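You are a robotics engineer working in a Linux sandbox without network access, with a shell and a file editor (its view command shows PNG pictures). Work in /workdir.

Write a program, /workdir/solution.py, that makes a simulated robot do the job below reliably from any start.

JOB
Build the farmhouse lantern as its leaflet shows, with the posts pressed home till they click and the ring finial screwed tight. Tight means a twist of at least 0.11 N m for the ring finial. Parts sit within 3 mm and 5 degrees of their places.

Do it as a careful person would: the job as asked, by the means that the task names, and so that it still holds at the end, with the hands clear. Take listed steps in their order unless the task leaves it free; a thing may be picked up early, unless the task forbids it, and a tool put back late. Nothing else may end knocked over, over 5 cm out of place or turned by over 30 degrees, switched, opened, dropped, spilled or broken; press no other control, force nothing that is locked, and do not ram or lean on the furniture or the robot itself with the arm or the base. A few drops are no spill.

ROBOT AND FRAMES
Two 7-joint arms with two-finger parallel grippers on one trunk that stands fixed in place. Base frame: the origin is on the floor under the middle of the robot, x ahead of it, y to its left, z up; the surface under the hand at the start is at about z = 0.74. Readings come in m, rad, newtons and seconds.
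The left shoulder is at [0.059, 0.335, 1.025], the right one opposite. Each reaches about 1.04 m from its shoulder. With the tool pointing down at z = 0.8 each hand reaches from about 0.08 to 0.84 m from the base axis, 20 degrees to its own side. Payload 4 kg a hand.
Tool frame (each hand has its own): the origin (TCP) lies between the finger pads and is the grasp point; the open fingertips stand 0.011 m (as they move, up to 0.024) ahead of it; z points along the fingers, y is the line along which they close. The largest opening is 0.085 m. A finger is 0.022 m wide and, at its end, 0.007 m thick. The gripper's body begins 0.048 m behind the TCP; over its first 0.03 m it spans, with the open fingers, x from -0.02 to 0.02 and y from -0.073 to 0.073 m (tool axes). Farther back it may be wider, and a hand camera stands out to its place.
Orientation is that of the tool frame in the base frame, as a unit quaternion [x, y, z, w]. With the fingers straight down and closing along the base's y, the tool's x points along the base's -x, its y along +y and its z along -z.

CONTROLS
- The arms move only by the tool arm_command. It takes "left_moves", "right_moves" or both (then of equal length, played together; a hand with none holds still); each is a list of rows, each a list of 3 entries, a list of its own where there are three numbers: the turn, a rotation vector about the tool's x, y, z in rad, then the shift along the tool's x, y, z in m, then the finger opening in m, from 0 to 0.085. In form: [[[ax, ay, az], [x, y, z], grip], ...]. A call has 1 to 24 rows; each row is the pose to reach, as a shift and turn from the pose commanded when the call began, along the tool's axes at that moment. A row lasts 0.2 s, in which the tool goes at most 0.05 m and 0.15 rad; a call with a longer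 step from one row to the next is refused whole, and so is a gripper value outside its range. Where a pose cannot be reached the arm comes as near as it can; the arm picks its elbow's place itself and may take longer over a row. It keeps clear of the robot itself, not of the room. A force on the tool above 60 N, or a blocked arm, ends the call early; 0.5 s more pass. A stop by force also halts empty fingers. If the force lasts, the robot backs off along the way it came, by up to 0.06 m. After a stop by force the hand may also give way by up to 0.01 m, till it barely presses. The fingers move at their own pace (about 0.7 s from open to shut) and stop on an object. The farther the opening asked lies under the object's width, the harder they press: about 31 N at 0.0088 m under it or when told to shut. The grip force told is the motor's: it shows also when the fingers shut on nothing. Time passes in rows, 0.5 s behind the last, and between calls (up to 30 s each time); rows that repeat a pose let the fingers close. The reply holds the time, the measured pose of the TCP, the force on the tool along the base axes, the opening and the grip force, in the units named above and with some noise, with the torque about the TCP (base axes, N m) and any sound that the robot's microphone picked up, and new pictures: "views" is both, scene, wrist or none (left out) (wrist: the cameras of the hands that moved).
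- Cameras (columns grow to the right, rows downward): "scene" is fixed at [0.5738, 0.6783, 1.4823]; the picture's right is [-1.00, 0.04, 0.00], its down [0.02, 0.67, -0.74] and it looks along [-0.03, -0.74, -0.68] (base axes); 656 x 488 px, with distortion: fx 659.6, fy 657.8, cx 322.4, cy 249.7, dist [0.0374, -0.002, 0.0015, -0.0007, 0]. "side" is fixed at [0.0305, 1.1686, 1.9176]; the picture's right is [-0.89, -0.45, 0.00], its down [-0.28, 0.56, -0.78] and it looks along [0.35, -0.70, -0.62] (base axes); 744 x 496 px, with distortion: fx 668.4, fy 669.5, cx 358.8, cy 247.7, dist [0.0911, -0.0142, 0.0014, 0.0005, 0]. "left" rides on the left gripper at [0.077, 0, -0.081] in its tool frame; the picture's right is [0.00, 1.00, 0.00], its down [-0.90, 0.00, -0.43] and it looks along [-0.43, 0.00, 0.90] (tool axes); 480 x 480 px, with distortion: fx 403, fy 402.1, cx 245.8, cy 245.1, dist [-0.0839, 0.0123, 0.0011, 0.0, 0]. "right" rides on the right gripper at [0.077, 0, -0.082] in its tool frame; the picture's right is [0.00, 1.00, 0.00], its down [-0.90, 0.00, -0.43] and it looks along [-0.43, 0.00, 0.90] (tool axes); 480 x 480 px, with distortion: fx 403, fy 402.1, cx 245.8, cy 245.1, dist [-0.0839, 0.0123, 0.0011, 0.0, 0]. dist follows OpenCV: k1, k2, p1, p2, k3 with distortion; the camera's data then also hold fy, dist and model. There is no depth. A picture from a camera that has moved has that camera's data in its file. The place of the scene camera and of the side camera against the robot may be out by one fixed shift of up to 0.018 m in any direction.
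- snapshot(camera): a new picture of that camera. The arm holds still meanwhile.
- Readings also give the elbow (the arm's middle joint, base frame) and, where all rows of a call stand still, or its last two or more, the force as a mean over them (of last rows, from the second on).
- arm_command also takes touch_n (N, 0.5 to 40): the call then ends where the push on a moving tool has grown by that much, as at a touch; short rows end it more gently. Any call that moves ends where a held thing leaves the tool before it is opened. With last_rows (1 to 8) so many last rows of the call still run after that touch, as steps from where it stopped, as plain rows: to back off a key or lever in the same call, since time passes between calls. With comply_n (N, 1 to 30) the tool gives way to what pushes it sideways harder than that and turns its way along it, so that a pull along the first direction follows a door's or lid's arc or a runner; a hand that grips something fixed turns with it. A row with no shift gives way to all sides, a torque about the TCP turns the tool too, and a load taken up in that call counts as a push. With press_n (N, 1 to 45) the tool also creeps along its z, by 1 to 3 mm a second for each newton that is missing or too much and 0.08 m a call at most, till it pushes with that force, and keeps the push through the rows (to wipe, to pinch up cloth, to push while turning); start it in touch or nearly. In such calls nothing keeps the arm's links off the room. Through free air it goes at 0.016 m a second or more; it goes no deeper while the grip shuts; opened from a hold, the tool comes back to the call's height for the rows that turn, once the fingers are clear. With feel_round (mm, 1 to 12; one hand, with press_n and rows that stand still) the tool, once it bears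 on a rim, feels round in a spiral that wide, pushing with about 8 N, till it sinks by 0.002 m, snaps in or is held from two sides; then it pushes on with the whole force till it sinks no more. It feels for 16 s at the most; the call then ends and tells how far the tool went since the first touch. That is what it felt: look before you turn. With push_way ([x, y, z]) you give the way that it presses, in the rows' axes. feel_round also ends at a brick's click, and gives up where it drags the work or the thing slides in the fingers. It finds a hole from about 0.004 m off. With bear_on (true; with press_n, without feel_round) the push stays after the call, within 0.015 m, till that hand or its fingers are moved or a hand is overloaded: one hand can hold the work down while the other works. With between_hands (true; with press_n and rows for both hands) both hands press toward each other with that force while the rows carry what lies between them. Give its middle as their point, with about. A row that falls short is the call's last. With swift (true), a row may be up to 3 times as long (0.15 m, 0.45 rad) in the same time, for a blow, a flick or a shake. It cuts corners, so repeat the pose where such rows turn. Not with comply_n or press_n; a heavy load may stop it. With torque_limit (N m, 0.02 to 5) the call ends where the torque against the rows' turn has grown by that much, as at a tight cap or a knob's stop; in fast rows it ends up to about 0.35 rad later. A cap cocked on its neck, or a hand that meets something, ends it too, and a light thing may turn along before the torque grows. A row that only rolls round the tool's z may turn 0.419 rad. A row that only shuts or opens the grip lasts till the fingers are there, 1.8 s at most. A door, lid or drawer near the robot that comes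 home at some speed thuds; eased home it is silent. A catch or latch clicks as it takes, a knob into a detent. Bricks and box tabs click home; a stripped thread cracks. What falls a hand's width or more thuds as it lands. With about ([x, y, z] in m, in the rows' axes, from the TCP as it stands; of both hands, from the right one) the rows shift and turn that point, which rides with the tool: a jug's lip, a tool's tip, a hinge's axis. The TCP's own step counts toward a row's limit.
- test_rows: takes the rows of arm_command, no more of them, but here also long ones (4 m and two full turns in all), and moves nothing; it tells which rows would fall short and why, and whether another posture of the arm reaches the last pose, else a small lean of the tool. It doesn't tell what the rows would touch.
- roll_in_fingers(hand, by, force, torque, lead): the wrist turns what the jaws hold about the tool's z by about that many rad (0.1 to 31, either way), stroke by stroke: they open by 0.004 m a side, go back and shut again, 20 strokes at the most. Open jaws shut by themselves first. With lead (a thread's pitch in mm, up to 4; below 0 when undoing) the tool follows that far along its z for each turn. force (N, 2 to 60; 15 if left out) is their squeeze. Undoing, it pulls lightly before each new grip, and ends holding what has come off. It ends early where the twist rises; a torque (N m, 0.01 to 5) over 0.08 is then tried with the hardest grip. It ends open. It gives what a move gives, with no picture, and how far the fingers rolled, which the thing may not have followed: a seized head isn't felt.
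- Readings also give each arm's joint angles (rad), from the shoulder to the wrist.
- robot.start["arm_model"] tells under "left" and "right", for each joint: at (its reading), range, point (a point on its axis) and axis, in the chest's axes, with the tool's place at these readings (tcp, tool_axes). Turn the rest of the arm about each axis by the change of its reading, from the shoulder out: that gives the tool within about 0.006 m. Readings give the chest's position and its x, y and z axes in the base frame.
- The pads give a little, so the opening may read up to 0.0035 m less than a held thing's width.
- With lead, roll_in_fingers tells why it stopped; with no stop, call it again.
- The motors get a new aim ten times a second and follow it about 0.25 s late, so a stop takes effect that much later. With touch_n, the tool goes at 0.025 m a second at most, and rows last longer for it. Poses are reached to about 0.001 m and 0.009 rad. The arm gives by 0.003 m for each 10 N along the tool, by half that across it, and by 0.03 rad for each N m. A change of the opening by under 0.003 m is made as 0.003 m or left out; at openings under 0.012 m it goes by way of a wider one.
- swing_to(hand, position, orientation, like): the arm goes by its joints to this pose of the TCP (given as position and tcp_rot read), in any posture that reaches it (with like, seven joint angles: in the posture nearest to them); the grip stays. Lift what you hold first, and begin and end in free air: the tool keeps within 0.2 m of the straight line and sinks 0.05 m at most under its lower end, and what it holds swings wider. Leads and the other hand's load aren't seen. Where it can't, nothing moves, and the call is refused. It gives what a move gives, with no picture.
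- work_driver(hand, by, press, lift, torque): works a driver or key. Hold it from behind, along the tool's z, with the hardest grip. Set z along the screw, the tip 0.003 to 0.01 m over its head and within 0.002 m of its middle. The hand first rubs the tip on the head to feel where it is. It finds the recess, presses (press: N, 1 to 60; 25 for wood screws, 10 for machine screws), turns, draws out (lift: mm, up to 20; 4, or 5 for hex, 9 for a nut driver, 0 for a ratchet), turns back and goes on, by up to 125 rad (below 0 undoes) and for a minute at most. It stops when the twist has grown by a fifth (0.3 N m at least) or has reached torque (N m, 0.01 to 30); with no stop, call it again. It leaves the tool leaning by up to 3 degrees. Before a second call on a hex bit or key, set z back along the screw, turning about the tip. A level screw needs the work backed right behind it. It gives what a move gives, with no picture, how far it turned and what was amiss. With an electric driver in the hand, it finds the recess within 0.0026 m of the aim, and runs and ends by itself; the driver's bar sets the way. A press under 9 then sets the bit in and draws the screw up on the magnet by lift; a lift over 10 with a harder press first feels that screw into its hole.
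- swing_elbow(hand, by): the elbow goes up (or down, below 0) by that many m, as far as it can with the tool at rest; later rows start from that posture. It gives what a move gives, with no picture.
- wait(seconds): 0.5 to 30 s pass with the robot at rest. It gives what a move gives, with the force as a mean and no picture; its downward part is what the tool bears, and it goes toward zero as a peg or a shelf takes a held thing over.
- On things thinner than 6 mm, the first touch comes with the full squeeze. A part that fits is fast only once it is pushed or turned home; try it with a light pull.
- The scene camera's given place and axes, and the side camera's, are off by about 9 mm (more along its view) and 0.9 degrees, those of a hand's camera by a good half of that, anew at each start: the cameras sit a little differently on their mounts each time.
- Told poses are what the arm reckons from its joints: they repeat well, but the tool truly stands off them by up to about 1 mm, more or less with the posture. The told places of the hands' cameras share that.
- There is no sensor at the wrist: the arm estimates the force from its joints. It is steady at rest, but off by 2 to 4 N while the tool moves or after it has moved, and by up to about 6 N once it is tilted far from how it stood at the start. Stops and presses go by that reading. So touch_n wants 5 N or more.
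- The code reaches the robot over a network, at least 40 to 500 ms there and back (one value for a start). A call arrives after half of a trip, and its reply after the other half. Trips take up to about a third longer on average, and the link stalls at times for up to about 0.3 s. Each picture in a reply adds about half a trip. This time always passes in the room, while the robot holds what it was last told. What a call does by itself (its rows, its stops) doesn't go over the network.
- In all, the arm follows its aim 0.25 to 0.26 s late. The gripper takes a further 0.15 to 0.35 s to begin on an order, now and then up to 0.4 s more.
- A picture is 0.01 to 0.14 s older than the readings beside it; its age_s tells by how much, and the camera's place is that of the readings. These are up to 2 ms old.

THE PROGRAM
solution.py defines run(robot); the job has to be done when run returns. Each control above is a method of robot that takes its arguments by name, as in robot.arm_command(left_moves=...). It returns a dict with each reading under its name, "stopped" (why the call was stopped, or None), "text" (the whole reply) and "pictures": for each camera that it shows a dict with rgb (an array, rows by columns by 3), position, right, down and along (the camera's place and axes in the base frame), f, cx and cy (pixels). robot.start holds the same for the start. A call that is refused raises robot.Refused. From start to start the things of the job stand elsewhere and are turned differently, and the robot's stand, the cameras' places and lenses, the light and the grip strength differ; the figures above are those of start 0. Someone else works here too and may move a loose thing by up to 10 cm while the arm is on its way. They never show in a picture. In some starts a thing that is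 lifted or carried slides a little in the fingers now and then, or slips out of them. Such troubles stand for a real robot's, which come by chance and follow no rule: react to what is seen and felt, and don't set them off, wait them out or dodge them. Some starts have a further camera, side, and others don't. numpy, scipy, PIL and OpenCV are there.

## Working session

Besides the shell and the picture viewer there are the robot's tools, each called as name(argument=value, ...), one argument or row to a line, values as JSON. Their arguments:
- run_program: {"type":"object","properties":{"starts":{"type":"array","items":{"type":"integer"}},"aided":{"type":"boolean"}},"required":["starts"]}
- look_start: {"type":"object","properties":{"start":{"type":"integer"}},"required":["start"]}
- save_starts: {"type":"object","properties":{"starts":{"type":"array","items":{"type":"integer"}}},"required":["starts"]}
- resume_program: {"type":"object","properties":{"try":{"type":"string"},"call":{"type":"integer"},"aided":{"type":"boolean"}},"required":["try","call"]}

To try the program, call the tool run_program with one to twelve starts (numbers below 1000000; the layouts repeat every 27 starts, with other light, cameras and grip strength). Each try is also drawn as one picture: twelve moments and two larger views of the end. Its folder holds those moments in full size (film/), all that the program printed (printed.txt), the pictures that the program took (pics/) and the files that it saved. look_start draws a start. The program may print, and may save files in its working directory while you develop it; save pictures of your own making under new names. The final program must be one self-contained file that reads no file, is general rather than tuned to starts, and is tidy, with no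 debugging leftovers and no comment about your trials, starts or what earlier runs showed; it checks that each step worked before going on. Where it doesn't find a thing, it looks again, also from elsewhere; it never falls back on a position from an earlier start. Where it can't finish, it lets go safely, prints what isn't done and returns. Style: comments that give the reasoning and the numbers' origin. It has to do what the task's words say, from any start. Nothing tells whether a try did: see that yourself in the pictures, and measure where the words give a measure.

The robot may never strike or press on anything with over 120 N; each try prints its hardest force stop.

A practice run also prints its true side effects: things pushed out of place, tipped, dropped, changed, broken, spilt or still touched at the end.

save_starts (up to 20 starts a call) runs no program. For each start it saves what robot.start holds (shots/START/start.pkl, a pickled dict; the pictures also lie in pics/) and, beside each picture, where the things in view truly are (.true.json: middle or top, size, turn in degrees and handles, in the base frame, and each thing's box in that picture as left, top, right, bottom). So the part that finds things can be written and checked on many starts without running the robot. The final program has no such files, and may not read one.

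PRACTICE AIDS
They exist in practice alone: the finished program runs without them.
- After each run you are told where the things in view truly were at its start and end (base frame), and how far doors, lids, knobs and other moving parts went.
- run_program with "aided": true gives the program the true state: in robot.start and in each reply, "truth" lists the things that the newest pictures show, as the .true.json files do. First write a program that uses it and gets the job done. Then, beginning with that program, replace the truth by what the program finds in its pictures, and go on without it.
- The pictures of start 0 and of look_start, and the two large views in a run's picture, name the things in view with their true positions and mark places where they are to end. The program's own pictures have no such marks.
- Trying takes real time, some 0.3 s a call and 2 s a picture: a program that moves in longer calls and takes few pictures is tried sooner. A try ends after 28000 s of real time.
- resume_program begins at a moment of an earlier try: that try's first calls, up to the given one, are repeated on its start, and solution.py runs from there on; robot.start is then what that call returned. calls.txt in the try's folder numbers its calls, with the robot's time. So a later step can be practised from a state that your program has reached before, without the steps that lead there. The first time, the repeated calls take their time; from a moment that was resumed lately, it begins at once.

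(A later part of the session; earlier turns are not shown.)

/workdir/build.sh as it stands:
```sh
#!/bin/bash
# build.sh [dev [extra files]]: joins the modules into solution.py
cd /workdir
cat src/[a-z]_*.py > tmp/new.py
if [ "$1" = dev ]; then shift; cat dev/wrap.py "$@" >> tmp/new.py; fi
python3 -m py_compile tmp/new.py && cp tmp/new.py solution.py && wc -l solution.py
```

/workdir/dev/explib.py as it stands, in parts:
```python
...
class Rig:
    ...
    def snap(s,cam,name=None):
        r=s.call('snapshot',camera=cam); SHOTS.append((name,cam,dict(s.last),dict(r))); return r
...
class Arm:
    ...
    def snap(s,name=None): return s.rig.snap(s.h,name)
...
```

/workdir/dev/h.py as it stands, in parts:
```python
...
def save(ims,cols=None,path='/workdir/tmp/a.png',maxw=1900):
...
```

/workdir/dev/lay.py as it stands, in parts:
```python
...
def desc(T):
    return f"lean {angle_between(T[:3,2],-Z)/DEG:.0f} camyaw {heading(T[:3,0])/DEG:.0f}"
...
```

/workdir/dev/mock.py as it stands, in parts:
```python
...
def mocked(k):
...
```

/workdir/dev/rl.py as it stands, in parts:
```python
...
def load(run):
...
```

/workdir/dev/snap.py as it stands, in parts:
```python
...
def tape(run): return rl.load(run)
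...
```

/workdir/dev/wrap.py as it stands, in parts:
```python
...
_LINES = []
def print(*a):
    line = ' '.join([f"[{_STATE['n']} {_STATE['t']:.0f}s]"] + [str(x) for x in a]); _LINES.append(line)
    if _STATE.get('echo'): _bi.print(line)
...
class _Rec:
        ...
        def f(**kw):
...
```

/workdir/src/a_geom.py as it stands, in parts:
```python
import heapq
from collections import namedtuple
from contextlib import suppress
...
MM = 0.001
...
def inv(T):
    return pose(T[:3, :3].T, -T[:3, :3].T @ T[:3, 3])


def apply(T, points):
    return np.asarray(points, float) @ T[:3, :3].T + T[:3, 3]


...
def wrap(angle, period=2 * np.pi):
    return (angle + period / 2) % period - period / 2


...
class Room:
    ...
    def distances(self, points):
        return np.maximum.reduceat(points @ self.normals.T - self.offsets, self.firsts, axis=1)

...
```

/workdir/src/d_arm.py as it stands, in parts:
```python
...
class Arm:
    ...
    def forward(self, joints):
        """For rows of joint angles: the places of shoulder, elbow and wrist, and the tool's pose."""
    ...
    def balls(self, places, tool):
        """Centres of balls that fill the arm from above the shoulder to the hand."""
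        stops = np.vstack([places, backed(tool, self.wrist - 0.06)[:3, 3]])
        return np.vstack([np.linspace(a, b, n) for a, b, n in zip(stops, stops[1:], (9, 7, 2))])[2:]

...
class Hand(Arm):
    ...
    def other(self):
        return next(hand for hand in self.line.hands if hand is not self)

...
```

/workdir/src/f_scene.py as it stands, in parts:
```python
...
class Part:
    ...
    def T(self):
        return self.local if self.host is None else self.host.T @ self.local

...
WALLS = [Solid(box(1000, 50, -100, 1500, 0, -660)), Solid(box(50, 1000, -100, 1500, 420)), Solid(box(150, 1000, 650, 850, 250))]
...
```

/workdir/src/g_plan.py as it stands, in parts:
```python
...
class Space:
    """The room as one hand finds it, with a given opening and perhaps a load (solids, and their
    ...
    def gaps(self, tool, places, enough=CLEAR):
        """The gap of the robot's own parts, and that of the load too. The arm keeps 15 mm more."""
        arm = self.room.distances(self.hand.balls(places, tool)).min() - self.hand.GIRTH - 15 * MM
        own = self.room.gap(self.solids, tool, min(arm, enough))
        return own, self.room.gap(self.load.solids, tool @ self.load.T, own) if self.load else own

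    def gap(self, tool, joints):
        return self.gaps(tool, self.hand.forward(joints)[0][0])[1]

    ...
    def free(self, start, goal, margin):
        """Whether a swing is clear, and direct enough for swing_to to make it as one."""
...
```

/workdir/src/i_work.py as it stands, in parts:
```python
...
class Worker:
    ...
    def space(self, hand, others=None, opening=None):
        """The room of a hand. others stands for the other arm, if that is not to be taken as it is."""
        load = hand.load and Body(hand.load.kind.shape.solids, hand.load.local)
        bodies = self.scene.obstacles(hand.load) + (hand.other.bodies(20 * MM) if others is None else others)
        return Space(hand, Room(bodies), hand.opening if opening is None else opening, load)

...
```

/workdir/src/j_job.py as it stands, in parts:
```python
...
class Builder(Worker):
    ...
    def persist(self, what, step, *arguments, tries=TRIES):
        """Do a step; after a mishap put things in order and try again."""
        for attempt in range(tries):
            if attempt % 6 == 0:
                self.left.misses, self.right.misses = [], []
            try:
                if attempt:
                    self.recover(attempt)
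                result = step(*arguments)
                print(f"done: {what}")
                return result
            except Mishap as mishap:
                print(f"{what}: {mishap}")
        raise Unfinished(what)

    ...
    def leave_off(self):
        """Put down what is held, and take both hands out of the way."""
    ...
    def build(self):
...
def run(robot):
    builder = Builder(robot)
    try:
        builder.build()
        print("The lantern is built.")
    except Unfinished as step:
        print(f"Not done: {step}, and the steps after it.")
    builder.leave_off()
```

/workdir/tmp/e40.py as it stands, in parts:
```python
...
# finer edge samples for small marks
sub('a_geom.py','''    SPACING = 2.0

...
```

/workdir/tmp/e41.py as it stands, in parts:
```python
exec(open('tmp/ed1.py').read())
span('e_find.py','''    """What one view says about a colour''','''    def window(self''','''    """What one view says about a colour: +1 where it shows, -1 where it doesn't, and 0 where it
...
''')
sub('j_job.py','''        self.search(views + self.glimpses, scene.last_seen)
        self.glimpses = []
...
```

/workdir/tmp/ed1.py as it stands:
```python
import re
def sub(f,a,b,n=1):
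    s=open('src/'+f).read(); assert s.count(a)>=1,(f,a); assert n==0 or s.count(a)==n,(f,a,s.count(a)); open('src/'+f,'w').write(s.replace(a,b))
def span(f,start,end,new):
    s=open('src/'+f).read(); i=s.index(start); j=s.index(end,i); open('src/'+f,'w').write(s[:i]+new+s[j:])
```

```bash
cd /workdir; cat src/d_arm.py
```

```text
# ------------------------------------------------------------------------------------------
# The arms
# ------------------------------------------------------------------------------------------

WIDE_OPEN = 0.085


@lru_cache(maxsize=None)
def finger_solids(opening_mm):
    """Both fingers with their links, pads first, in the tool's frame (from side views of a hand)."""
    half, tip = opening_mm / 2, fingertip(opening_mm * MM) / MM
    knuckle, heel = (half + 7.5, tip - 44.5), (half + 25.5, tip - 51)
    crank = np.array([56.9, -65.2]) + np.array([5.2, -24.4]) * opening_mm / 85

    def link(half_x, side, *joints):
        return Solid([(x, side * (y + dy), z + dz) for x in (half_x, -half_x) for y, z in joints
                      for dy, dz, _ in circle(6, 0, count=6)])

    solids = [Solid(box(11, 3.5, tip - 37.5, tip, 0, side * (half + 3.5))) for side in (1, -1)]
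    for side in (1, -1):
        solids += [Solid(box(10.5, 3, tip - 40, tip - 6, 0, side * (half + 10))), link(14, side, knuckle, heel),
                   link(19.5, side, knuckle, (13.2, -77.5)), link(14, side, heel, crank), link(19.5, side, crank, (30, -84))]
    return solids


PALM = [Solid(box(20, 22, -60, -48), box(20, 42, -96, -75)),
        Solid(circle(39, -250, count=12), circle(39, -95, count=12)),
        Solid(box(15, 23, -117, -78, -40)),
        Solid([(x, y, z) for y in (15, -15) for x, z in ((37, -125), (37, -112), (64, -90), (89, -79), (100, -101), (75, -115))]),
        Solid(box(26, 47, -163, -134, 56))]


def pads_shape():
    """The outlines of the dark pads, 1.5 mm thick, when the fingers are wide open. Their corners are rounded."""
    s, half, tip = Shape(dark=True), WIDE_OPEN / MM / 2, fingertip(WIDE_OPEN) / MM
    for side in (1, -1):
        s.edge((-7, side * half, tip), (7, side * half, tip), -side * Y, Z)
        s.edge((-11, side * half, tip - 5), (-11, side * half, tip - 33), -side * Y, -X)
        s.edge((11, side * (half + 1.5), tip - 5), (11, side * (half + 1.5), tip - 33), X, side * Y)
    return s


PADS = pads_shape()
ROLLING_HAND = [Solid(circle(108, -170, count=16), circle(108, -75, count=16), circle(50, 25, count=16))]


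def hand_solids(opening):
    return finger_solids(int(round(opening / MM))) + PALM


def tool_pose(place, yaw, lean):
    """Fingers down, the camera on the side that yaw points to, the fingers tipped that way by lean."""
    return upright(place, yaw) @ turn(X * np.pi) @ turn(Y * lean)


class Arm:
    """The geometry of one arm: a ball joint at the shoulder, an elbow and a ball joint at the
    wrist. The real one has offsets of some mm, which is near enough to choose postures by."""

    GIRTH = 0.05
    SWIVELS = np.array([0, 25, -20]) * DEG   # the elbow, outward from straight above

    def __init__(self, start, name):
        model = start["arm_model"][name]
        joints = np.array(model["point"] + [model["tcp"]])
        self.side = 1 if name == "left" else -1
        self.shoulder = np.array(start["chest position"]) + [joints[0, 0], joints[0, 1], joints[1, 2]]
        self.upper, self.fore, self.wrist = norm(np.diff(joints[1::2], axis=0))
        # The last 6 mm of the full stretch take the elbow through 15 degrees; it lags there.
        self.reach = self.upper + self.fore - 0.007
        self.limits = np.array(model["range"])[:, 1]
        self.signs = np.array([-1, 1, 1, 1, 1, 1, 1] if name == "left" else [1, 1, -1, 1, -1, 1, -1])
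        self.links = [[Solid(circle(self.GIRTH / MM, -40, count=8), circle(self.GIRTH / MM, length / MM + 40, count=8))]
                      for length in (self.upper, self.fore, 0.03)]
        self.shunned = []   # postures that the robot wouldn't swing to, or in which a grasp has failed
        self.misses = []    # tool poses at which a grasp has failed in this step
        # Out of the other hand's way, and above all that can stand on the table.
        self.parked = self.postures(tool_pose((0.36, self.side * 0.41, 1.1), self.side * 15 * DEG, 10 * DEG)[None, None])[0][0, 0]

    def forward(self, joints):
        """For rows of joint angles: the places of shoulder, elbow and wrist, and the tool's pose."""
        t = np.atleast_2d(joints) * self.signs
        upper = Rotation.from_euler("ZY", t[:, :2])
        fore = upper * Rotation.from_euler("ZY", t[:, 2:4])
        hand = fore * Rotation.from_euler("ZYZ", t[:, 4:] + [0, 0, np.pi])
        elbow = self.shoulder + upper.apply(Z) * self.upper
        wrist = elbow + fore.apply(Z) * self.fore
        tools = np.tile(np.eye(4), (len(t), 1, 1))
        tools[:, :3, :3], tools[:, :3, 3] = hand.as_matrix(), wrist + hand.apply(Z) * self.wrist
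        return np.stack([np.broadcast_to(self.shoulder, elbow.shape), elbow, wrist], 1), tools

    def elbow(self, span, swivel):
        """The elbow's place for a place of the wrist, both counted from the shoulder."""
        stretch, along = np.minimum(norm(span), self.reach)[..., None], unit(span)
        ahead = np.minimum((self.upper ** 2 - self.fore ** 2 + stretch ** 2) / (2 * stretch), self.upper)
        above = unit(Z - along * along[..., 2:])
        outward = np.cross(above, along) * self.side
        return ahead * along + np.sqrt(self.upper ** 2 - ahead ** 2) * (np.cos(swivel) * above + np.sin(swivel) * outward)

    def backward(self, tools, swivel, flip):
        """Joint angles for tool poses, and how far the wrist is from the shoulder."""
        span = tools[:, :3, 3] - tools[:, :3, 2] * self.wrist - self.shoulder
        elbow = self.elbow(span, swivel)
        back = np.where((elbow[:, :2] * span[:, :2]).sum(1) < 0, -1, 1)
        first = np.c_[heading(elbow * back[:, None]), back * np.arccos(unit(elbow)[:, 2])]
        upper = Rotation.from_euler("ZY", first)
        f = upper.inv().apply(unit(span - elbow))
        second = np.c_[heading(f), np.arccos(np.clip(f[:, 2], -1, 1))]
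        M = (upper * Rotation.from_euler("ZY", second)).inv().as_matrix() @ tools[:, :3, :3]
        third = np.c_[heading(M[:, :, 2] * flip), flip * np.arccos(np.clip(M[:, 2, 2], -1, 1)),
                      np.arctan2(-flip * M[:, 2, 1], flip * M[:, 2, 0])]
        return np.c_[first, second, third] * self.signs, norm(span)

    def strain(self, joints, stretch):
        """How awkward postures are. Near a joint's end, at full stretch and where two axes line
        up, straight moves make the elbow wander off or fall short."""
        q = np.abs(joints)
        cost = ((q[:, 2] / 1.2) ** 2 + (q[:, 4] / 1.8) ** 2 + (q[:, 6] / 2.1) ** 4 + (q[:, 5] / 1.9) ** 8
                + 3 * np.exp(-(q[:, 5] / 0.3) ** 2) + 0.7 * np.exp(-(q[:, 1] / 0.15) ** 2)
                + (np.maximum(stretch - self.reach + 0.04, 0) / 0.028) ** 2
                + sum(1.5 * (np.abs(joints - shunned).max(1) < 0.3) for shunned in self.shunned))
        return np.where((q > self.limits - 0.12).any(1) | (stretch > self.reach + 1e-4), np.inf, cost)

    def postures(self, tools):
        """For rows of tool poses that lie on a short way each: the least awkward joint angles that
        follow the way, and their strain (inf: out of reach)."""
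        count, stops = tools.shape[:2]
        ways = [self.backward(tools.reshape(-1, 4, 4), swivel, flip) for swivel in self.SWIVELS for flip in (1, -1)]
        joints = np.array([way[0] for way in ways]).reshape(-1, count, stops, 7)
        costs = np.array([self.strain(*way) for way in ways]).reshape(-1, count, stops).max(2)
        costs = np.where(np.ptp(joints, axis=2).max(2) < 1, costs, np.inf) + np.repeat(np.abs(self.SWIVELS), 2)[:, None]
        best = costs.argmin(0), np.arange(count)
        return joints[best], costs[best]

    def following(self, tool, joints):
        """The joint angles that a straight move from this posture to a pose nearby ends in, or None."""
        (shoulder, elbow, wrist), = self.forward(joints)[0]
        along = unit(wrist - shoulder)
        above = unit(Z - along * along[2])
        swivel = np.arctan2((elbow - shoulder) @ np.cross(above, along) * self.side, (elbow - shoulder) @ above)
        ways = [self.backward(tool[None], swivel, flip) for flip in (1, -1)]
        q, stretch = min(ways, key=lambda way: norm(way[0][0] - joints))
        return q[0] if np.isfinite(self.strain(q, stretch)[0]) and np.abs(q[0] - joints).max() < 1.2 else None

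    def eased(self, tools, pivots, most):
        """Tool poses, leant about points toward the shoulder as far as the arm's reach and the
        wrist's bend ask for."""
        wrists = tools[..., :3, 3] - tools[..., :3, 2] * self.wrist
        span = wrists - self.shoulder
        axis = np.cross(span, wrists - pivots)
        too_far = 1.08 * (norm(span) - self.reach + 0.5 * MM) * norm(span) / np.maximum(norm(axis), 1e-6)
        too_bent = np.arccos((unit(span - self.elbow(span, 0.0)) * tools[..., :3, 2]).sum(-1).clip(-1, 1)) - self.limits[5] + 0.14
        lean = np.clip(np.maximum(too_far, too_bent), 0, most)
        R = Rotation.from_rotvec((unit(axis) * lean[..., None]).reshape(-1, 3)).as_matrix().reshape(tools.shape[:-2] + (3, 3))
        leant = tools.copy()
        leant[..., :3, 3] -= pivots
        leant[..., :3, :] = R @ leant[..., :3, :]
        leant[..., :3, 3] += pivots
        return leant

    def balls(self, places, tool):
        """Centres of balls that fill the arm from above the shoulder to the hand."""
        stops = np.vstack([places, backed(tool, self.wrist - 0.06)[:3, 3]])
        return np.vstack([np.linspace(a, b, n) for a, b, n in zip(stops, stops[1:], (9, 7, 2))])[2:]

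    def limbs(self, joints, tool, opening, padding=0.0):
        """The bodies of the arm and the hand in a posture."""
        stops = np.vstack([self.forward(joints)[0][0], tool[:3, 3]])
        return [Body(hand_solids(opening), tool, padding)] + [
            Body(link, shift(a) @ swing(Z, b - a), padding) for link, a, b in zip(self.links, stops, stops[1:])]


class Robot:
    """The line to the robot: the newest readings, and what the microphone has picked up."""

    def __init__(self, robot):
        self.robot, self.readings, self.clicks = robot, robot.start, 0
        self.hands = Hand(self, "left"), Hand(self, "right")

    def call(self, control, **arguments):
        try:
            reply = getattr(self.robot, control)(**arguments)
        except self.robot.Refused as refusal:
            raise NoWay(f"{control} was refused: {refusal}") from refusal
        if "left_position" in reply:
            self.readings = reply
        heard = [line for line in reply["text"].splitlines() if line.startswith("heard")]
        self.clicks += any("snap" in line or "click" in line for line in heard)
        return reply


class Hand(Arm):
    """One arm as it stands, with its camera, and the ways to move it."""

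    def __init__(self, line, name):
        start = line.readings
        super().__init__(start, name)
        self.line, self.name = line, name
        self.order = WIDE_OPEN
        self.load = None
        self.lens = start["pictures"][name]
        self.told_mount = inv(self.T) @ camera_pose(self.lens)
        self.mount = self.told_mount
        self.note_aim(None)

    def reading(self, what):
        return np.array(self.line.readings[f"{self.name}_{what}"])

    @property
    def T(self):
        return pose(Rotation.from_quat(self.reading("tcp_rot")).as_matrix(), self.reading("position"))

    @property
    def joints(self):
        return self.reading("joint angles")

    @property
    def opening(self):
        return float(self.reading("opening"))

    @property
    def is_parked(self):
        return apart(self.T, self.forward(self.parked)[1][0])[0] < 20 * MM

    @property
    def other(self):
        return next(hand for hand in self.line.hands if hand is not self)

    def bodies(self, padding=0.0):
        return self.limbs(self.joints, self.T, self.opening, padding)

    def view(self, picture):
        """The camera's axes are told to one more decimal than the tool's, so they give the turn."""
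        tool = pose(camera_pose(picture)[:3, :3] @ self.told_mount[:3, :3].T, self.T[:3, 3])
        view = View(picture, [tool, self.mount], [Body(finger_solids(int(round(self.opening / MM))), tool)] + self.other.bodies())
        view.hand = self
        return view

    def aimed(self, target, distance, yaw, lean):
        """The tool pose from which the camera looks straight at a point."""
        T = tool_pose((0, 0, 0), yaw, lean)
        return shift(target - apply(T @ self.mount, distance * Z)) @ T

    def look(self):
        return self.view(self.line.call("snapshot", camera=self.name)["pictures"][self.name])

    def outcome(self, reply):
        """True if the move ended at the touch or the twist that was asked for; other stops raise."""
        stopped = reply["stopped"] or ""
        if stopped and "asked" not in stopped:
            raise Mishap(stopped)
        if self.load and self.opening < self.load.width - 4.5 * MM:
            raise Mishap(f"the {self.load.kind.name} has slipped out")
        return bool(stopped)

    def play(self, poses, **options):
        """Go through these poses, one a row. True if that ended at a touch or a twist asked for."""
        for first in range(0, len(poses), 24):
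            these = poses[first:first + 24]
            steps = [to_six(inv(self.aim) @ T) for T in these]
            rows = [[step[:3].tolist(), step[3:].tolist(), self.order] for step in steps]
            reply = self.line.call("arm_command", **{f"{self.name}_moves": rows}, **options)
            self.note_aim(None if reply["stopped"] or "press_n" in options else these[-1], norm(steps[-1][3:]) > 1 * MM)
            if self.outcome(reply):
                return True
        return False

    def note_aim(self, asked, moved=True):
        """Rows count from the commanded pose, which isn't told. The joints move in steps of 0.1
        degrees, so each move lands about 0.4 mm off it by chance. Undoing the last such error
        would only add it to the next; the mean over several moves tells the commanded pose."""
        distance, angle = (np.inf, np.inf) if asked is None else apart(asked, self.T)
        if distance > 2 * MM or angle > 0.6 * DEG:
            self.aim, self.landings = self.T, 1
        else:
            self.landings = min(self.landings + moved, 6)
            self.aim = between(asked, self.T, moved / self.landings)

    def glide(self, *stops, step=0.02, turn_step=0.08, **options):
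        """Straight lines through these poses, so far and so much round in each row."""
        poses = [self.aim]
        for stop in stops:
            start = poses[-1]
            distance, angle = apart(start, stop)
            count = max(1, int(np.ceil(max(distance / step, angle / turn_step))))
            poses += [between(start, stop, (k + 1) / count) for k in range(count)]
        return self.play(poses[1:], **options)

    @property
    def rolled(self):
        """How far the wrist stands from its middle, turning about the fingers."""
        return self.joints[6] * self.signs[6]

    @property
    def twist(self):
        """The torque against a clockwise roll."""
        return -self.reading("moment") @ self.T[:3, 2]

    def roll(self, angle, step, **options):
        count = int(np.ceil(abs(angle) / step - 1e-6))
        return self.play([self.aim @ turn(Z * angle * (k + 1) / count) for k in range(count)], **options)

    def press(self, force, rows=6):
        """Push straight down. The push stays until the hand is moved."""
        self.play([self.aim] * rows, press_n=force, push_way=(-self.T[2, :3]).tolist())

    def grip(self, opening):
        if abs(opening - self.order) > 1e-4:
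            self.order = float(np.clip(opening, 0.0, WIDE_OPEN))
            self.play([self.aim])

    def swing_to(self, T, joints):
        """The robot refuses a swing that comes near itself. Rows along the same path are never
        refused, but may fall short or end in another posture. True if the swing was made."""
        quaternion = Rotation.from_matrix(T[:3, :3]).as_quat()
        try:
            reply = self.line.call("swing_to", hand=self.name, position=T[:3, 3].tolist(), orientation=quaternion.tolist(), like=joints.tolist())
        except NoWay:
            self.shunned.append(joints)
            for stop in [*self.forward(np.linspace(self.joints, joints, 13)[1:-1])[1], T]:
                self.glide(stop)
                if apart(self.T, stop)[0] > 10 * MM:
                    break
            return False
        self.note_aim(None)
        self.outcome(reply)
        return True


def camera_pose(picture):
    u, _, v = np.linalg.svd(np.c_[picture["right"], picture["down"], picture["along"]])
    return pose(u @ v, picture["position"])
```

```bash
cd /workdir; cat > tmp/e2.py <<'E'
exec(open('tmp/ed1.py').read())
sub('a_geom.py','import heapq\n','''"""Builds the farmhouse lantern in the leaflet's order: candle holder, wreath, candle, four posts
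(each pressed till it clicks), four panels, top frame, roof, disc and ring finial.

Only the hands' cameras are used; they are calibrated on the base, and the parts are found by
fitting models of them to the pictures. One hand takes a part and holds it over its seat, the
other looks on from the side, and both pictures together measure the one against the other.
Each step ends with a check by eye, ear or feel. After a mishap the table is surveyed anew and
the step is tried again.
"""
import heapq
''')
sub('j_job.py','''        """Do a step; after a mishap put things in order and try again."""''','''        """Do a step; after a mishap put things in order and try again. A fit that breaks down on a
        hopeless picture calls for a fresh look just as well."""''')
sub('j_job.py','''            except Mishap as mishap:
                print(f"{what}: {mishap}")''','''            except (Mishap, ValueError, cv2.error) as mishap:
                print(f"{what}: {mishap}")''')
sub('j_job.py','''        print(f"Not done: {step}, and the steps after it.")
    builder.leave_off()''','''        print(f"Not done: {step}, and the steps after it.")
    finally:
        builder.leave_off()''')
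E
python3 tmp/e2.py; grep -n "STANDS\|stands\b\|check_on" dev/*.py | grep -v "^dev/s[0-9]" ; cat dev/wrap.py | head -120
```

```text
dev/lay.py:19:            if kind in STANDS: sc.stands.append(Body(STANDS[kind],T))
dev/mock.py:34:    W.check_on=lambda part,view:None
dev/res.py:25:    sc.stands = [Body(STANDS[K[k]], T) for k, T in s['stands']]
dev/snapcode.py:8:        stands=[(next(k.name for k, v in STANDS.items() if v is b.solids), b.T) for b in sc.stands],
dev/snapcode.py:17:_before(Worker, 'check_on', lambda W, p, v: _snap(W, 'check', p))
dev/wrap.py:89:_before(Worker, 'check_on', lambda W, p, *v: _snap(W, 'check', p))


# ---- development wrapper: records replies, logs inner results ----
import pickle as _pk, time as _tm, traceback as _tb, builtins as _bi
np.set_printoptions(precision=2, suppress=True, linewidth=200)
_LOG = []; _STATE = {'t': 0, 'n': 0, 'truth': {}, 'pic': 0}
def _six(T): s = to_six(T); return np.r_[s[:3] / DEG, s[3:] / MM]
_LINES = []
def print(*a):
    line = ' '.join([f"[{_STATE['n']} {_STATE['t']:.0f}s]"] + [str(x) for x in a]); _LINES.append(line)
    if _STATE.get('echo'): _bi.print(line)
_TRUE = {'base':'lantern base','candle holder':'candle holder','wreath':'boxwood candle ring','candle':'pillar candle','post':'corner post','panel':'cross panel','top frame':'top frame','roof':'lantern roof','disc':'roof disc','ring finial':'ring finial'}
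def _vs(kind, T):
    L = _STATE['truth'].get(_TRUE[kind.name])
    if not L: return ''
    c = apply(T, kind.shape.middle); t = min(L, key=lambda t: norm(np.array(t['centre']) - c))
    return f"vs truth {np.round((c - t['centre']) * 1000, 1)} tilt {tilt_of(T) / DEG:.1f}/{t['tilt']}"
class _Rec:
    def __init__(s, robot):
        s._r = robot; s.start = robot.start; s.Refused = robot.Refused; s._keep('start', {}, robot.start)
    def _keep(s, name, kw, r):
        _STATE['t'] = r.get('t', _STATE['t'])
        if 'truth' in r:
            t = r['truth']; t = t['things'] if isinstance(t, dict) else t; seen = {}
            for k in t: seen.setdefault(k['name'], []).append(k)
            _STATE['truth'] = seen
        c = dict(r)
        c['pictures'] = {n: {**p, 'rgb': None} for n, p in (r.get('pictures') or {}).items()}
        _LOG.append((name, kw, c))
    def __getattr__(s, name):
        def f(**kw):
            _STATE['n'] += 1
            try: r = getattr(s._r, name)(**kw)
            except s.Refused as e:
                _LOG.append((name, kw, str(e))); raise
            s._keep(name, kw, r)
            odd = [l for l in r['text'].split('\n') if l.startswith('heard') or 'reach' in l]
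            if r.get('stopped') or odd:
                h = kw.get('hand') or ('left' if 'left_moves' in kw else 'right')
                print('    ', name, h, (r.get('stopped') or '')[:50], odd or '', 'F', r.get(h + '_force'))
            return r
        return f
def _after(cls, name, say):
    old = getattr(cls, name)
    def new(self, *a, **k):
        t = _tm.process_time(); r = old(self, *a, **k); m = say(self, r, _tm.process_time() - t, *a, **k)
        if m: print('    ', name, m)
        return r
    setattr(cls, name, new)
def _desc(T): return f"lean {angle_between(T[:3,2],-Z)/DEG:.0f} cam {heading(T[:3,0])/DEG:.0f} at {T[:3,3]}"
_after(Scene, 'calibrate', lambda s, r, t, v: f"{r:.2f} {_vs(BASE, s.base.T)} yaw {yaw_of(s.base.T)/DEG:.2f}")
_after(Scene, 'seek', lambda s, r, t, kind, *a, **k: f"{kind.name} {len(r)} {t:.1f}s " + '; '.join(f'{apply(T, kind.shape.middle)} tilt {tilt_of(T) / DEG:.0f} ' + _vs(kind, T) for T in r))
_after(Scene, 'strays', lambda s, r, t, kind, v: f"{kind.name} {len(v)} views {t:.0f}s " + '; '.join(f'colour {c:.2f} edges {e:.2f} at {apply(T, kind.shape.middle)} tilt {tilt_of(T) / DEG:.0f} ' + _vs(kind, T) for c, e, T in r))
_after(Scene, 'refine_askew', lambda s, r, t, kind, T, v, but=(), spread=None: spread and f"{kind.name} edges {r[1]:.2f} colour {np.round(verdict(s.scans(v, kind, *but), kind.shape, r[0]), 2)} moved {_six(inv(T) @ r[0])} {_vs(kind, r[0])}")
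_after(Worker, 'gauge_held', lambda s, r, t, p, *a: f"{p.kind.name} agree {r.agreement:.2f} lantern {r.lantern:.2f} slid {_six(r.grip @ inv(p.local))} base {_six(inv(s.scene.base.T) @ r.base.T)[2:]} {t:.1f}s")
_after(Gauge, 'measure', lambda s, r, t, v, re: _STATE.update(last=f"agree {s.agreement:.2f} lantern {s.lantern:.2f} base {_six(inv(s.scene.base.T) @ s.base.T)[2:]}"))
def _feet(p, seat):
    G = seat.home(p.T); d = (apply(p.T, p.kind.feet) - apply(G, p.kind.feet)) * 1000
    return f"feet {d[np.argmax(norm(d[:, :2]))]} turn {rotvec(inv(G) @ p.T) / DEG}"
_after(Worker, 'align', lambda s, r, t, p, seat, **k: _feet(p, seat) + ' ' + _vs(p.kind, p.T))
_after(Worker, 'sink', lambda s, r, t, p, seat, a: _feet(p, seat))
_after(Worker, 'viewpoint', lambda s, r, t, plan, *a: f"{plan.hand.other.name} {_desc(r[0]) if r else None} {t:.1f}s")
_after(Worker, 'approach', lambda s, r, t, plan: f"{plan.hand.name} take {_desc(plan.take.back.tools[0])} | leave {_desc(plan.leave.T @ plan.grasp.T)}")
_after(Worker, 'take', lambda s, r, t, plan: f"width {plan.part.width * 1000:.1f} in hand {_six(plan.part.local @ plan.grasp.T)}")
_after(Hand, 'swing_to', lambda s, r, t, T, q: (not r or np.abs(s.joints - q).max() > 0.25 or apart(s.T, T)[0] > 0.003) and f"{s.name} {r} posture off {s.joints - q} pose {_six(inv(T) @ s.T)}")
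_after(Worker, 'gauge_free', lambda s, r, t, p, seat, *v: f"{p.kind.name} {r} {_STATE['last']} error {_six(seat.error(p.T))} " + (f"to go {seat.to_go(p.T) * 1000:.2f} yaw {yaw_of(p.T) / DEG:.0f} " if p.kind is FINIAL else '') + _vs(p.kind, p.T))
_after(Worker, 'reach_in', lambda s, r, t, *a: f"{r.name} {_desc(r.T)}")
_after(Worker, 'move_aside', lambda s, r, t, p: f"{p.kind.name} to {p.T[:3, 3]} {_vs(p.kind, p.T)}")
_after(Scene, 'follow_lantern', lambda s, r, t, v: f"{r} {_vs(BASE, s.base.T)} {t:.1f}s")
_after(Hand, 'roll', lambda s, r, t, a, step, **k: f"{a / DEG:.0f} {k or ''} -> {r} at {s.rolled / DEG:.0f} z {s.T[2, 3] * 1000:.1f} F {s.reading('force')} M {s.reading('moment')} open {s.opening * 1000:.1f}")
_after(Hand, 'press', lambda s, r, t, f, **k: f"{f} at {s.T[:3, 3] * 1000} F {s.reading('force')} M {s.reading('moment')}")
_after(Scene, 'way_round', lambda s, r, t, p, v: f"{p.kind.name} {r:.1f} {_vs(p.kind, p.T)}")
_SNAPS = []
def _snap(W, tag, part=None, seat=None, **more):
    sc = W.scene; P = sc.parts
    def ix(p): return P.index(p) if p in P else None
    seat = seat or getattr(W, 'seat', None)
    _SNAPS.append(dict(tag=tag, n=_STATE['n'], board=sc.board.copy(), wary=sc.wary, base=ix(sc.base), part=ix(part), more=more,
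        parts=[(p.kind.name, p.host and (p.host.name if p.host in W.hands else 'base'), p.local.copy(), p.width) for p in P],

        seat=seat and (seat.kind.name, ix(seat.anchor), seat.offset), mounts=[h.mount.copy() for h in W.hands], orders=[h.order for h in W.hands]))
def _before(cls, name, do):
    old = getattr(cls, name)
    def new(self, *a, **k):
        do(self, *a, **k); return old(self, *a, **k)
    setattr(cls, name, new)
_before(Worker, 'gauge_held', lambda W, p, seat, *a, **k: _snap(W, 'held', p, seat))
_before(Worker, 'gauge_free', lambda W, p, seat, v, *a, **k: _snap(W, 'free', p, seat))
_before(Worker, 'check_on', lambda W, p, *v: _snap(W, 'check', p))
_before(Worker, 'find_lantern', lambda W: _snap(W, 'lantern'))
_before(Worker, 'move_aside', lambda W, p, *a, **k: _snap(W, 'aside', p))
_before(Builder, 'fetch', lambda W, seat: _snap(W, 'fetch', None, seat))
_before(Builder, 'recover', lambda W, a: _snap(W, 'recover'))
_run = run
def run(robot):
    try: _run(_Rec(robot))
    except Exception: _LINES.append(_tb.format_exc()); _bi.print(_tb.format_exc()[-200:])
    finally:
        if not _STATE.get('offline'):
            _pk.dump(_LOG, open('log.pkl', 'wb')); _pk.dump(_SNAPS, open('snaps.pkl', 'wb')); open('log.txt', 'w').write('\n'.join(_LINES) + '\n')
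            _bi.print('mishaps', sum('     ' not in l and 'done:' not in l for l in _LINES), '|', _LINES[-1][:100])
```

```bash
cd /workdir; python3 - <<'E'
s=open('dev/wrap.py').read()
s=s.replace("""    if _STATE.get('echo'): _bi.print(line)""","""    if _STATE.get('echo'): _bi.print(line)
    e = __import__('sys').exc_info()[1]
    if isinstance(e, (ValueError, cv2.error)) and '    ' not in a: _LINES.append(_tb.format_exc())""")
open('dev/wrap.py','w').write(s)
s=open('dev/lay.py').read()
s='\n'.join(l for l in s.split('\n') if 'STANDS' not in l);open('dev/lay.py','w').write(s)
s=open('dev/mock.py').read().replace('lambda part,view:None','lambda part,*views:None');open('dev/mock.py','w').write(s)
E
cp -r src old/src_029; ./build.sh dev dev/force.py; OMP_NUM_THREADS=1 timeout 500 python3 dev/mock.py "[12,18]" 2>&1 | tail -20 | cut -c1-200
```

```text
3014 solution.py
panel 4: the left hand has no clear way
UNFINISHED panel 4
layout 12 t 505 swings 61 short rows 21 ['approach', 'grip', 'play', 'call'] cpu 30
panel 2: the left hand has no clear way
UNFINISHED panel 2
layout 18 t 372 swings 47 short rows 0  cpu 22
```

```bash
cd /workdir; cat dev/mock.py; cat dev/lay.py
```

```text
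exec(open('/workdir/dev/lay.py').read())
import copy,traceback
class Mock:
    """Kinematics only."""
    class Refused(Exception): pass
    def __init__(s):
        s.start=START;s.state={k:v for k,v in START.items() if k!='pictures'};s.t=0;s.swings=0;s.width={}
    def bind(s,W): s.W=W;s.H={h.name:h for h in W.hands};s.cmd={n:h.T for n,h in s.H.items()}
    def put(s,n,T,q):
        s.cmd[n]=T;s.state=dict(s.state);s.state.update({n+'_position':T[:3,3].copy(),n+'_tcp_rot':Rotation.from_matrix(T[:3,:3]).as_quat(),n+'_joint angles':q,'text':'','stopped':None})
    def swing_to(s,hand,position,orientation,like):
        s.t+=2+2*np.abs(np.array(like)-s.H[hand].joints).max();s.swings+=1
        s.put(hand,pose(Rotation.from_quat(orientation).as_matrix(),position),np.array(like));return s.state
    def arm_command(s,**kw):
        n='left' if 'left_moves' in kw else 'right';rows=kw[n+'_moves'];h=s.H[n];q=h.joints;T0=T=s.cmd[n];s.t+=0.6+0.2*len(rows)
        if 'touch_n' in kw and any(f.name=='press_home' for f in traceback.extract_stack()[-5:-4]): rows=rows[:4]
        if traceback.extract_stack()[-4].name=='wring': rows=[]
        g=h.order
        for r,p,g in rows:
            N=T0@from_six(np.r_[r,p]);d,a=apart(T,N);T=N
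            if d>0.05 or a>(0.419 if norm(np.array(r)[:2])<1e-3 else 0.15): print('   ROW TOO LONG',d,a,[f.name for f in traceback.extract_stack()[-5:-1]])
            f=h.following(T,q)
            if f is None: s.short=getattr(s,'short',0)+1;s.where=[f.name for f in traceback.extract_stack()[-5:-1]]
            else: q=f
        s.put(n,T,q);s.state[n+'_opening']=max(g,s.width.get(n,0),0.0066*bool(s.W.scene.fitted(FINIAL)))
        if 'press_n' in kw: s.state['text']='heard: snap'
        if 'touch_n' in kw and any(f.name=='press_home' for f in traceback.extract_stack()[-5:-4]): s.state['stopped']='asked'
        if 'torque_limit' in kw and s.W.seat:
            s.strokes=getattr(s,'strokes',0)+1
            if s.W.seat.to_go(s.W.scene.fitted(FINIAL)[0].T)<0.2*MM: s.state['stopped']='asked';s.state[n+'_moment']=[0,0,0.5]
        return s.state
def mocked(k):
    M=Mock();W=Builder(M);M.bind(W);W.scene=world(k);W.survey=lambda:None;W.M=M
    W.check_on=lambda part,*views:None
    old_close=W.close_on
    def close_on(plan,look):
        M.width[plan.hand.name]=plan.grasp.width;old_close(plan,lambda:None)
    W.close_on=close_on
    W.align=lambda *a,**k:None
    for h in W.hands:
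        h.look=lambda:None
        h.swing_to(h.forward(h.parked)[1][0],h.parked)
    def sink(part,seat,aside):
        W.lower(part,seat,part.kind.early)
    old_let=W.let_go
    def let_go(hand,o): M.width.pop(hand.name,0);old_let(hand,o)
    def gauge_free(part,seat,views,bar=0):
        T=seat.home(raised(part.T,-0.5*MM*(part.kind is FINIAL and bool(part.host) and seat.to_go(part.T)>5*MM)));part.local=inv(part.host.T)@T if part.host else T;return True
    def bare(view,count=3):
        class V:
            image=np.ones((480,480,3),np.float32)
            project=staticmethod(lambda p:np.full(p.shape[:-1]+(2,),100.)+500*(p[...,1:2]>W.scene.board[1,3]+0.03))
            inside=staticmethod(lambda p:(p<480).all(-1))
        return Scene.bare_spots(W.scene,V)
    W.scene.bare_spots=bare
    W.sink=sink;W.gauge_free=gauge_free;W.let_go=let_go;W.search=lambda *a:None
    W.persist=lambda what,step,*a,tries=1:Builder.persist(W,what,step,*a,tries=1)
    return W
if __name__=='__main__':
    import builtins
    verbose=len(sys.argv)>2
    def print(*a):
        if verbose or not str(a[0]).startswith('done'): builtins.print(*a)
    D=[];_d=Gauge.doubt
    def dd(s,v): D.append(_d(s,v));return D[-1]
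    Gauge.doubt=dd
    for k in eval(sys.argv[1]):
        W=mocked(k);t=time.time();old=W.viewpoint
        def vp(plan,seat,ways):
            t=time.time();r=old(plan,seat,ways)
            if verbose or r is None and len(ways)<4: print('   view',seat.kind.name,plan.hand.name,desc(plan.leave.back.tools[0]),'|',r and desc(r[0]),r and np.round(apply(r[0]@plan.hand.other.mount,[0,0,0])-seat.T[:3,3],2),round(time.time()-t,1),'doubts',np.round(np.percentile(D or [0],[0,50,100])*1000,2),len(D));D.clear()
            return r
        W.viewpoint=vp
        try: W.build()
        except Unfinished as e: print('UNFINISHED',e)
        print('layout',k,'t',round(W.M.t),'swings',W.M.swings,'short rows',getattr(W.M,'short',0),getattr(W.M,'where',''),'cpu',round(time.time()-t))
exec(open('/workdir/dev/h.py').read())
LAY=pickle.load(open('/workdir/dev/layouts.pkl','rb'))
KINDS={k.name:k for k in (BASE,HOLDER,WREATH,CANDLE,POST,PANEL,FRAME,ROOF,DISC,FINIAL)}
def world(k):
    """A scene from the true places (tilts other than the finial's are left out)."""
    L=LAY[k];sc=Scene(0.74);sc.wary=False
    B=np.array(L['roof disc'][0]['centre'])+[0.105,-0.118,0];sc.board=shift(B[0]+0.02,B[1],0.749)
    sc.base=Part(BASE,shift(B[0],B[1],0.773));sc.parts.append(sc.base)
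    for kind,n in KIT:
        for i in range(n):
            t=L[TRUE[kind.name]][min(i,len(L[TRUE[kind.name]])-1)]
            if kind is POST: T=shift(B[0]-0.085+0.065*i,B[1]+0.19,0.765)
            elif kind is PANEL: T=shift(B[0]-0.085+0.065*i,B[1]+0.32,0.749)
            else:
                rest=kind.rests[1] if t['tilt']>60 else np.eye(4)
                T=upright(t['centre'],t['yaw']*DEG)@rest@shift(-kind.shape.middle)
                if t['tilt']>60 or t['tilt']<1: T=sc.resting(kind,T)
            sc.parts.append(Part(kind,T))
    return sc
def desc(T):
    return f"lean {angle_between(T[:3,2],-Z)/DEG:.0f} camyaw {heading(T[:3,0])/DEG:.0f}"
START=pickle.load(open('/workdir/shots/0/start.pkl','rb'))
```

```bash
cd /workdir; cat > dev/s45.py <<'E'
src=open('/workdir/dev/mock.py').read().split("if __name__")[0];exec(src)
W=mocked(int(sys.argv[1]));old=Space.route;fails=[]
def route(s,a,b):
    r=old(s,a,b)
    if r is None:
        fails.append((s,a,b));print('no route',s.hand.name,'gaps',[round(s.gap(s.hand.forward(q)[1][0],q)*1000,1) for q in (a,b)],a,b,[desc(T)+str(T[:3,3]) for T in s.hand.forward([a,b])[1]],bool(s.load),[f.name for f in traceback.extract_stack()[-5:-1]])
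    return r
Space.route=route
try: W.build()
except Unfinished as e: print(e)
s,a,b=fails[-1];h=s.hand;print(W.scene.board[:3,3])
for q in (a,b):
    places,tools=h.forward(q);print(places[0]);d=s.room.distances(h.balls(places[0],tools[0]));i,k=np.unravel_index(d.argmin(),d.shape);print(i,k,d.min(),apply(inv(s.room.items[k][1]),s.room.items[k][0].middle))
E
OMP_NUM_THREADS=1 python3 dev/s45.py 18 | grep -v done | cut -c1-400
```

```text
no route right gaps [25.0, np.float64(-95.6)] [-0.396  1.144 -0.     2.179  1.398 -1.336  0.185] [ 0.457  0.857 -0.     1.236 -1.057  0.91  -1.397] ['lean 75 camyaw 60[ 0.511 -0.197  0.809]', 'lean 50 camyaw -90[0.59  0.168 0.944]'] False ['bring', 'fetch', 'approach', 'travel']
no route left gaps [25.0, 25.0] [-0.068  0.982  0.     0.726 -0.385  1.468  1.685] [ 0.804  0.881 -0.     0.343  0.274  1.641 -0.747] ['lean 22 camyaw -90[0.72  0.259 0.928]', 'lean 22 camyaw -0[ 0.606 -0.117  1.112]'] True ['persist', 'install', 'bring', 'travel']
no route left gaps [25.0, 25.0] [-0.068  0.982  0.     0.726 -0.385  1.468  1.685] [ 0.804  0.881 -0.     0.343  0.274  1.641 -0.747] ['lean 22 camyaw -90[0.72  0.259 0.928]', 'lean 22 camyaw -0[ 0.606 -0.117  1.112]'] True ['persist', 'install', 'bring', 'travel']
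panel 2: the left hand has no clear way
panel 2
[ 0.63  -0.065  0.749]
[[0.06  0.33  1.025]
 [0.409 0.354 1.258]
 [0.72  0.375 1.215]]
15 37 0.1019410301112908 [0.655 0.255 0.814]
[[ 0.06   0.33   1.025]
 [ 0.285  0.096  1.292]
 [ 0.49  -0.117  1.399]]
0 104 0.19170624121953173 [0.   0.   0.45]
```

```bash
cd /workdir; cat >> dev/s45.py <<'E'
Space.route=old
print('free',s.free(a,b,15*MM))
places,tools=h.forward(np.linspace(a,b,12))
for p,T in zip(places,tools):
    d=s.room.distances(h.balls(p,T));i,k=np.unravel_index(d.argmin(),d.shape)
    print(T[:3,3],p[2],np.round(s.gaps(T,p,0.07),3),i,k,round(d.min(),3))
WALLS.pop();sp=W.space(h);r=sp.route(a,b);print(r and [(T[:3,3],p[2]) for p,T in zip(*h.forward(r))])
WALLS.pop();sp=W.space(h);r=sp.route(a,b);print(r and [(T[:3,3],p[2]) for p,T in zip(*h.forward(r))])
print(h.other.T[:3,3],h.other.is_parked,h.shunned)
E
OMP_NUM_THREADS=1 python3 dev/s45.py 18 | grep -v done | cut -c1-400 | tail -17; grep -n "swing_to left stopped" -B3 runs/028_start201/log.txt | cut -c1-200; python3 - <<'E'
exec(open('/workdir/dev/snap.py').read())
L=tape('028_start201')
for i in (150,151):
    n,kw,r=L[i];print(n,kw,r['left_position'],r['left_tcp_rot'],r['left_joint angles'],r['left_elbow'])
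E
```

```text
0 104 0.19170624121953173 [0.   0.   0.45]
free False
[0.72  0.259 0.928] [0.72  0.375 1.215] [0.037 0.025] 15 37 0.102
[0.719 0.224 0.939] [0.721 0.322 1.232] [0.038 0.036] 11 94 0.137
[0.717 0.189 0.95 ] [0.717 0.27  1.249] [0.028 0.025] 11 94 0.125
[0.713 0.154 0.963] [0.708 0.219 1.266] [0.039 0.014] 11 94 0.112
[0.707 0.119 0.978] [0.695 0.168 1.283] [0.031 0.024] 13 94 0.096
[0.7   0.084 0.993] [0.677 0.119 1.3  ] [0.014 0.014] 13 94 0.079
[0.69  0.049 1.01 ] [0.655 0.073 1.317] [-0.003 -0.003] 13 94 0.062
[0.678 0.014 1.028] [0.629 0.028 1.334] [0.016 0.016] 13 94 0.081
[ 0.664 -0.02   1.048] [ 0.599 -0.013  1.35 ] [0.033 0.001] 15 94 0.098
[ 0.648 -0.053  1.068] [ 0.566 -0.051  1.367] [0.063 0.026] 15 94 0.128
[ 0.628 -0.086  1.09 ] [ 0.53  -0.086  1.383] [0.07  0.024] 15 94 0.161
[ 0.606 -0.117  1.112] [ 0.49  -0.117  1.399] [0.07  0.029] 0 104 0.192
[(array([0.649, 0.084, 1.197]), array([0.551, 0.14 , 1.485])), (array([ 0.606, -0.117,  1.112]), array([ 0.49 , -0.117,  1.399]))]
[(array([0.649, 0.084, 1.197]), array([0.551, 0.14 , 1.485])), (array([ 0.606, -0.117,  1.112]), array([ 0.49 , -0.117,  1.399]))]
[ 0.36 -0.41  1.1 ] True []
85-[142 346s]      gauge_free candle True agree 0.93 lantern 0.95 base [-0.01  0.23  0.14  0.04] error [-0.13  0.07  0.   -0.54 -0.04 -0.23] vs truth [ 0.5  0.1 -0.8] tilt 0.2/0
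86-[142 346s] done: candle
87-[150 381s]      swing_to left True posture off [ 0.02 -0.    0.03  0.01  0.02  0.02 -0.04] pose [-0.33 -0.67  0.   -4.09  1.15 -2.55]
88:[151 384s]      swing_to left stopped (left hand): the force on the tool passed   F [0.4, -5.3, -6.3]
swing_to {'hand': 'left', 'position': [0.8091505506052608, 0.14599895259370135, 1.4817426371775464], 'orientation': [0.48594104949600897, 0.44241075550891035, 0.5753936108957308, 0.4868841878364141], 'like': [0.32253871482517654, 0.4212479015725088, -0.16397852795356616, 1.056104697900318, -1.3982761261808723, -0.5, 0.08469213176528842]} [0.8067, 0.1417, 1.482] [0.488, 0.438, 0.574, 0.491] [0.339, 0.419, -0.134, 1.066, -1.379, -0.48, 0.049] [0.2232, 0.2791, 1.4101]
swing_to {'hand': 'left', 'position': [0.670289933994728, 0.09718456317734811, 0.9400410001688015], 'orientation': [0.21173497686931061, 0.975281299259804, 0.014360694973150909, -0.061550445361095996], 'like': [0.3087853412129957, 1.1431272621324082, -0.4580415859957887, 0.3032493489394199, -2.7222845030973004, -1.8499890116059177, -0.015215754521478053]} [0.8075, 0.1491, 1.4611] [0.401, 0.547, 0.519, 0.52] [0.394, 0.463, -0.147, 1.004, -1.515, -0.67, -0.08] [0.235, 0.2629, 1.4021]
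```

```bash
cd /workdir; ls shots | tr '\n' ' '; ls runs/028_start201 runs/028_start201/film | head -30; python3 - <<'E'
import pickle,numpy as np,cv2
from PIL import Image
ims=[]
for k in (0,12,18):
    try: s=pickle.load(open(f'/workdir/shots/{k}/start.pkl','rb'))
    except Exception as e: print(e);continue
    for c in ('side','scene'):
        if c in s['pictures']:
            p=s['pictures'][c];ims.append(cv2.resize(p['rgb'],(620,430)));print(k,c,p['position'])
while len(ims)%3: ims.append(ims[0]*0)
Image.fromarray(np.vstack([np.hstack(ims[i:i+3]) for i in range(0,len(ims),3)])).save('/workdir/tmp/a.png')
E
```

```text
0 1 10 11 12 13 14 15 16 17 18 19 2 20 21 22 23 24 25 26 3 4 5 6 7 8 9 runs/028_start201:
calls.txt
film
film.png
log.pkl
log.txt
pics
printed.txt
snaps.pkl
solution.py

runs/028_start201/film:
00_0s.png
01_46s.png
02_103s.png
03_150s.png
04_220s.png
05_280s.png
06_398s.png
07_516s.png
08_709s.png
09_1007s.png
10_1117s.png
11_1281s.png
0 side [0.0305 1.1686 1.9176]
0 scene [0.5738 0.6783 1.4823]
12 side [-0.0175  1.2861  1.7527]
12 scene [0.8074 0.5497 1.5888]
18 side [ 0.3131 -0.3016  1.8275]
18 scene [0.7322 0.635  1.9708]
```

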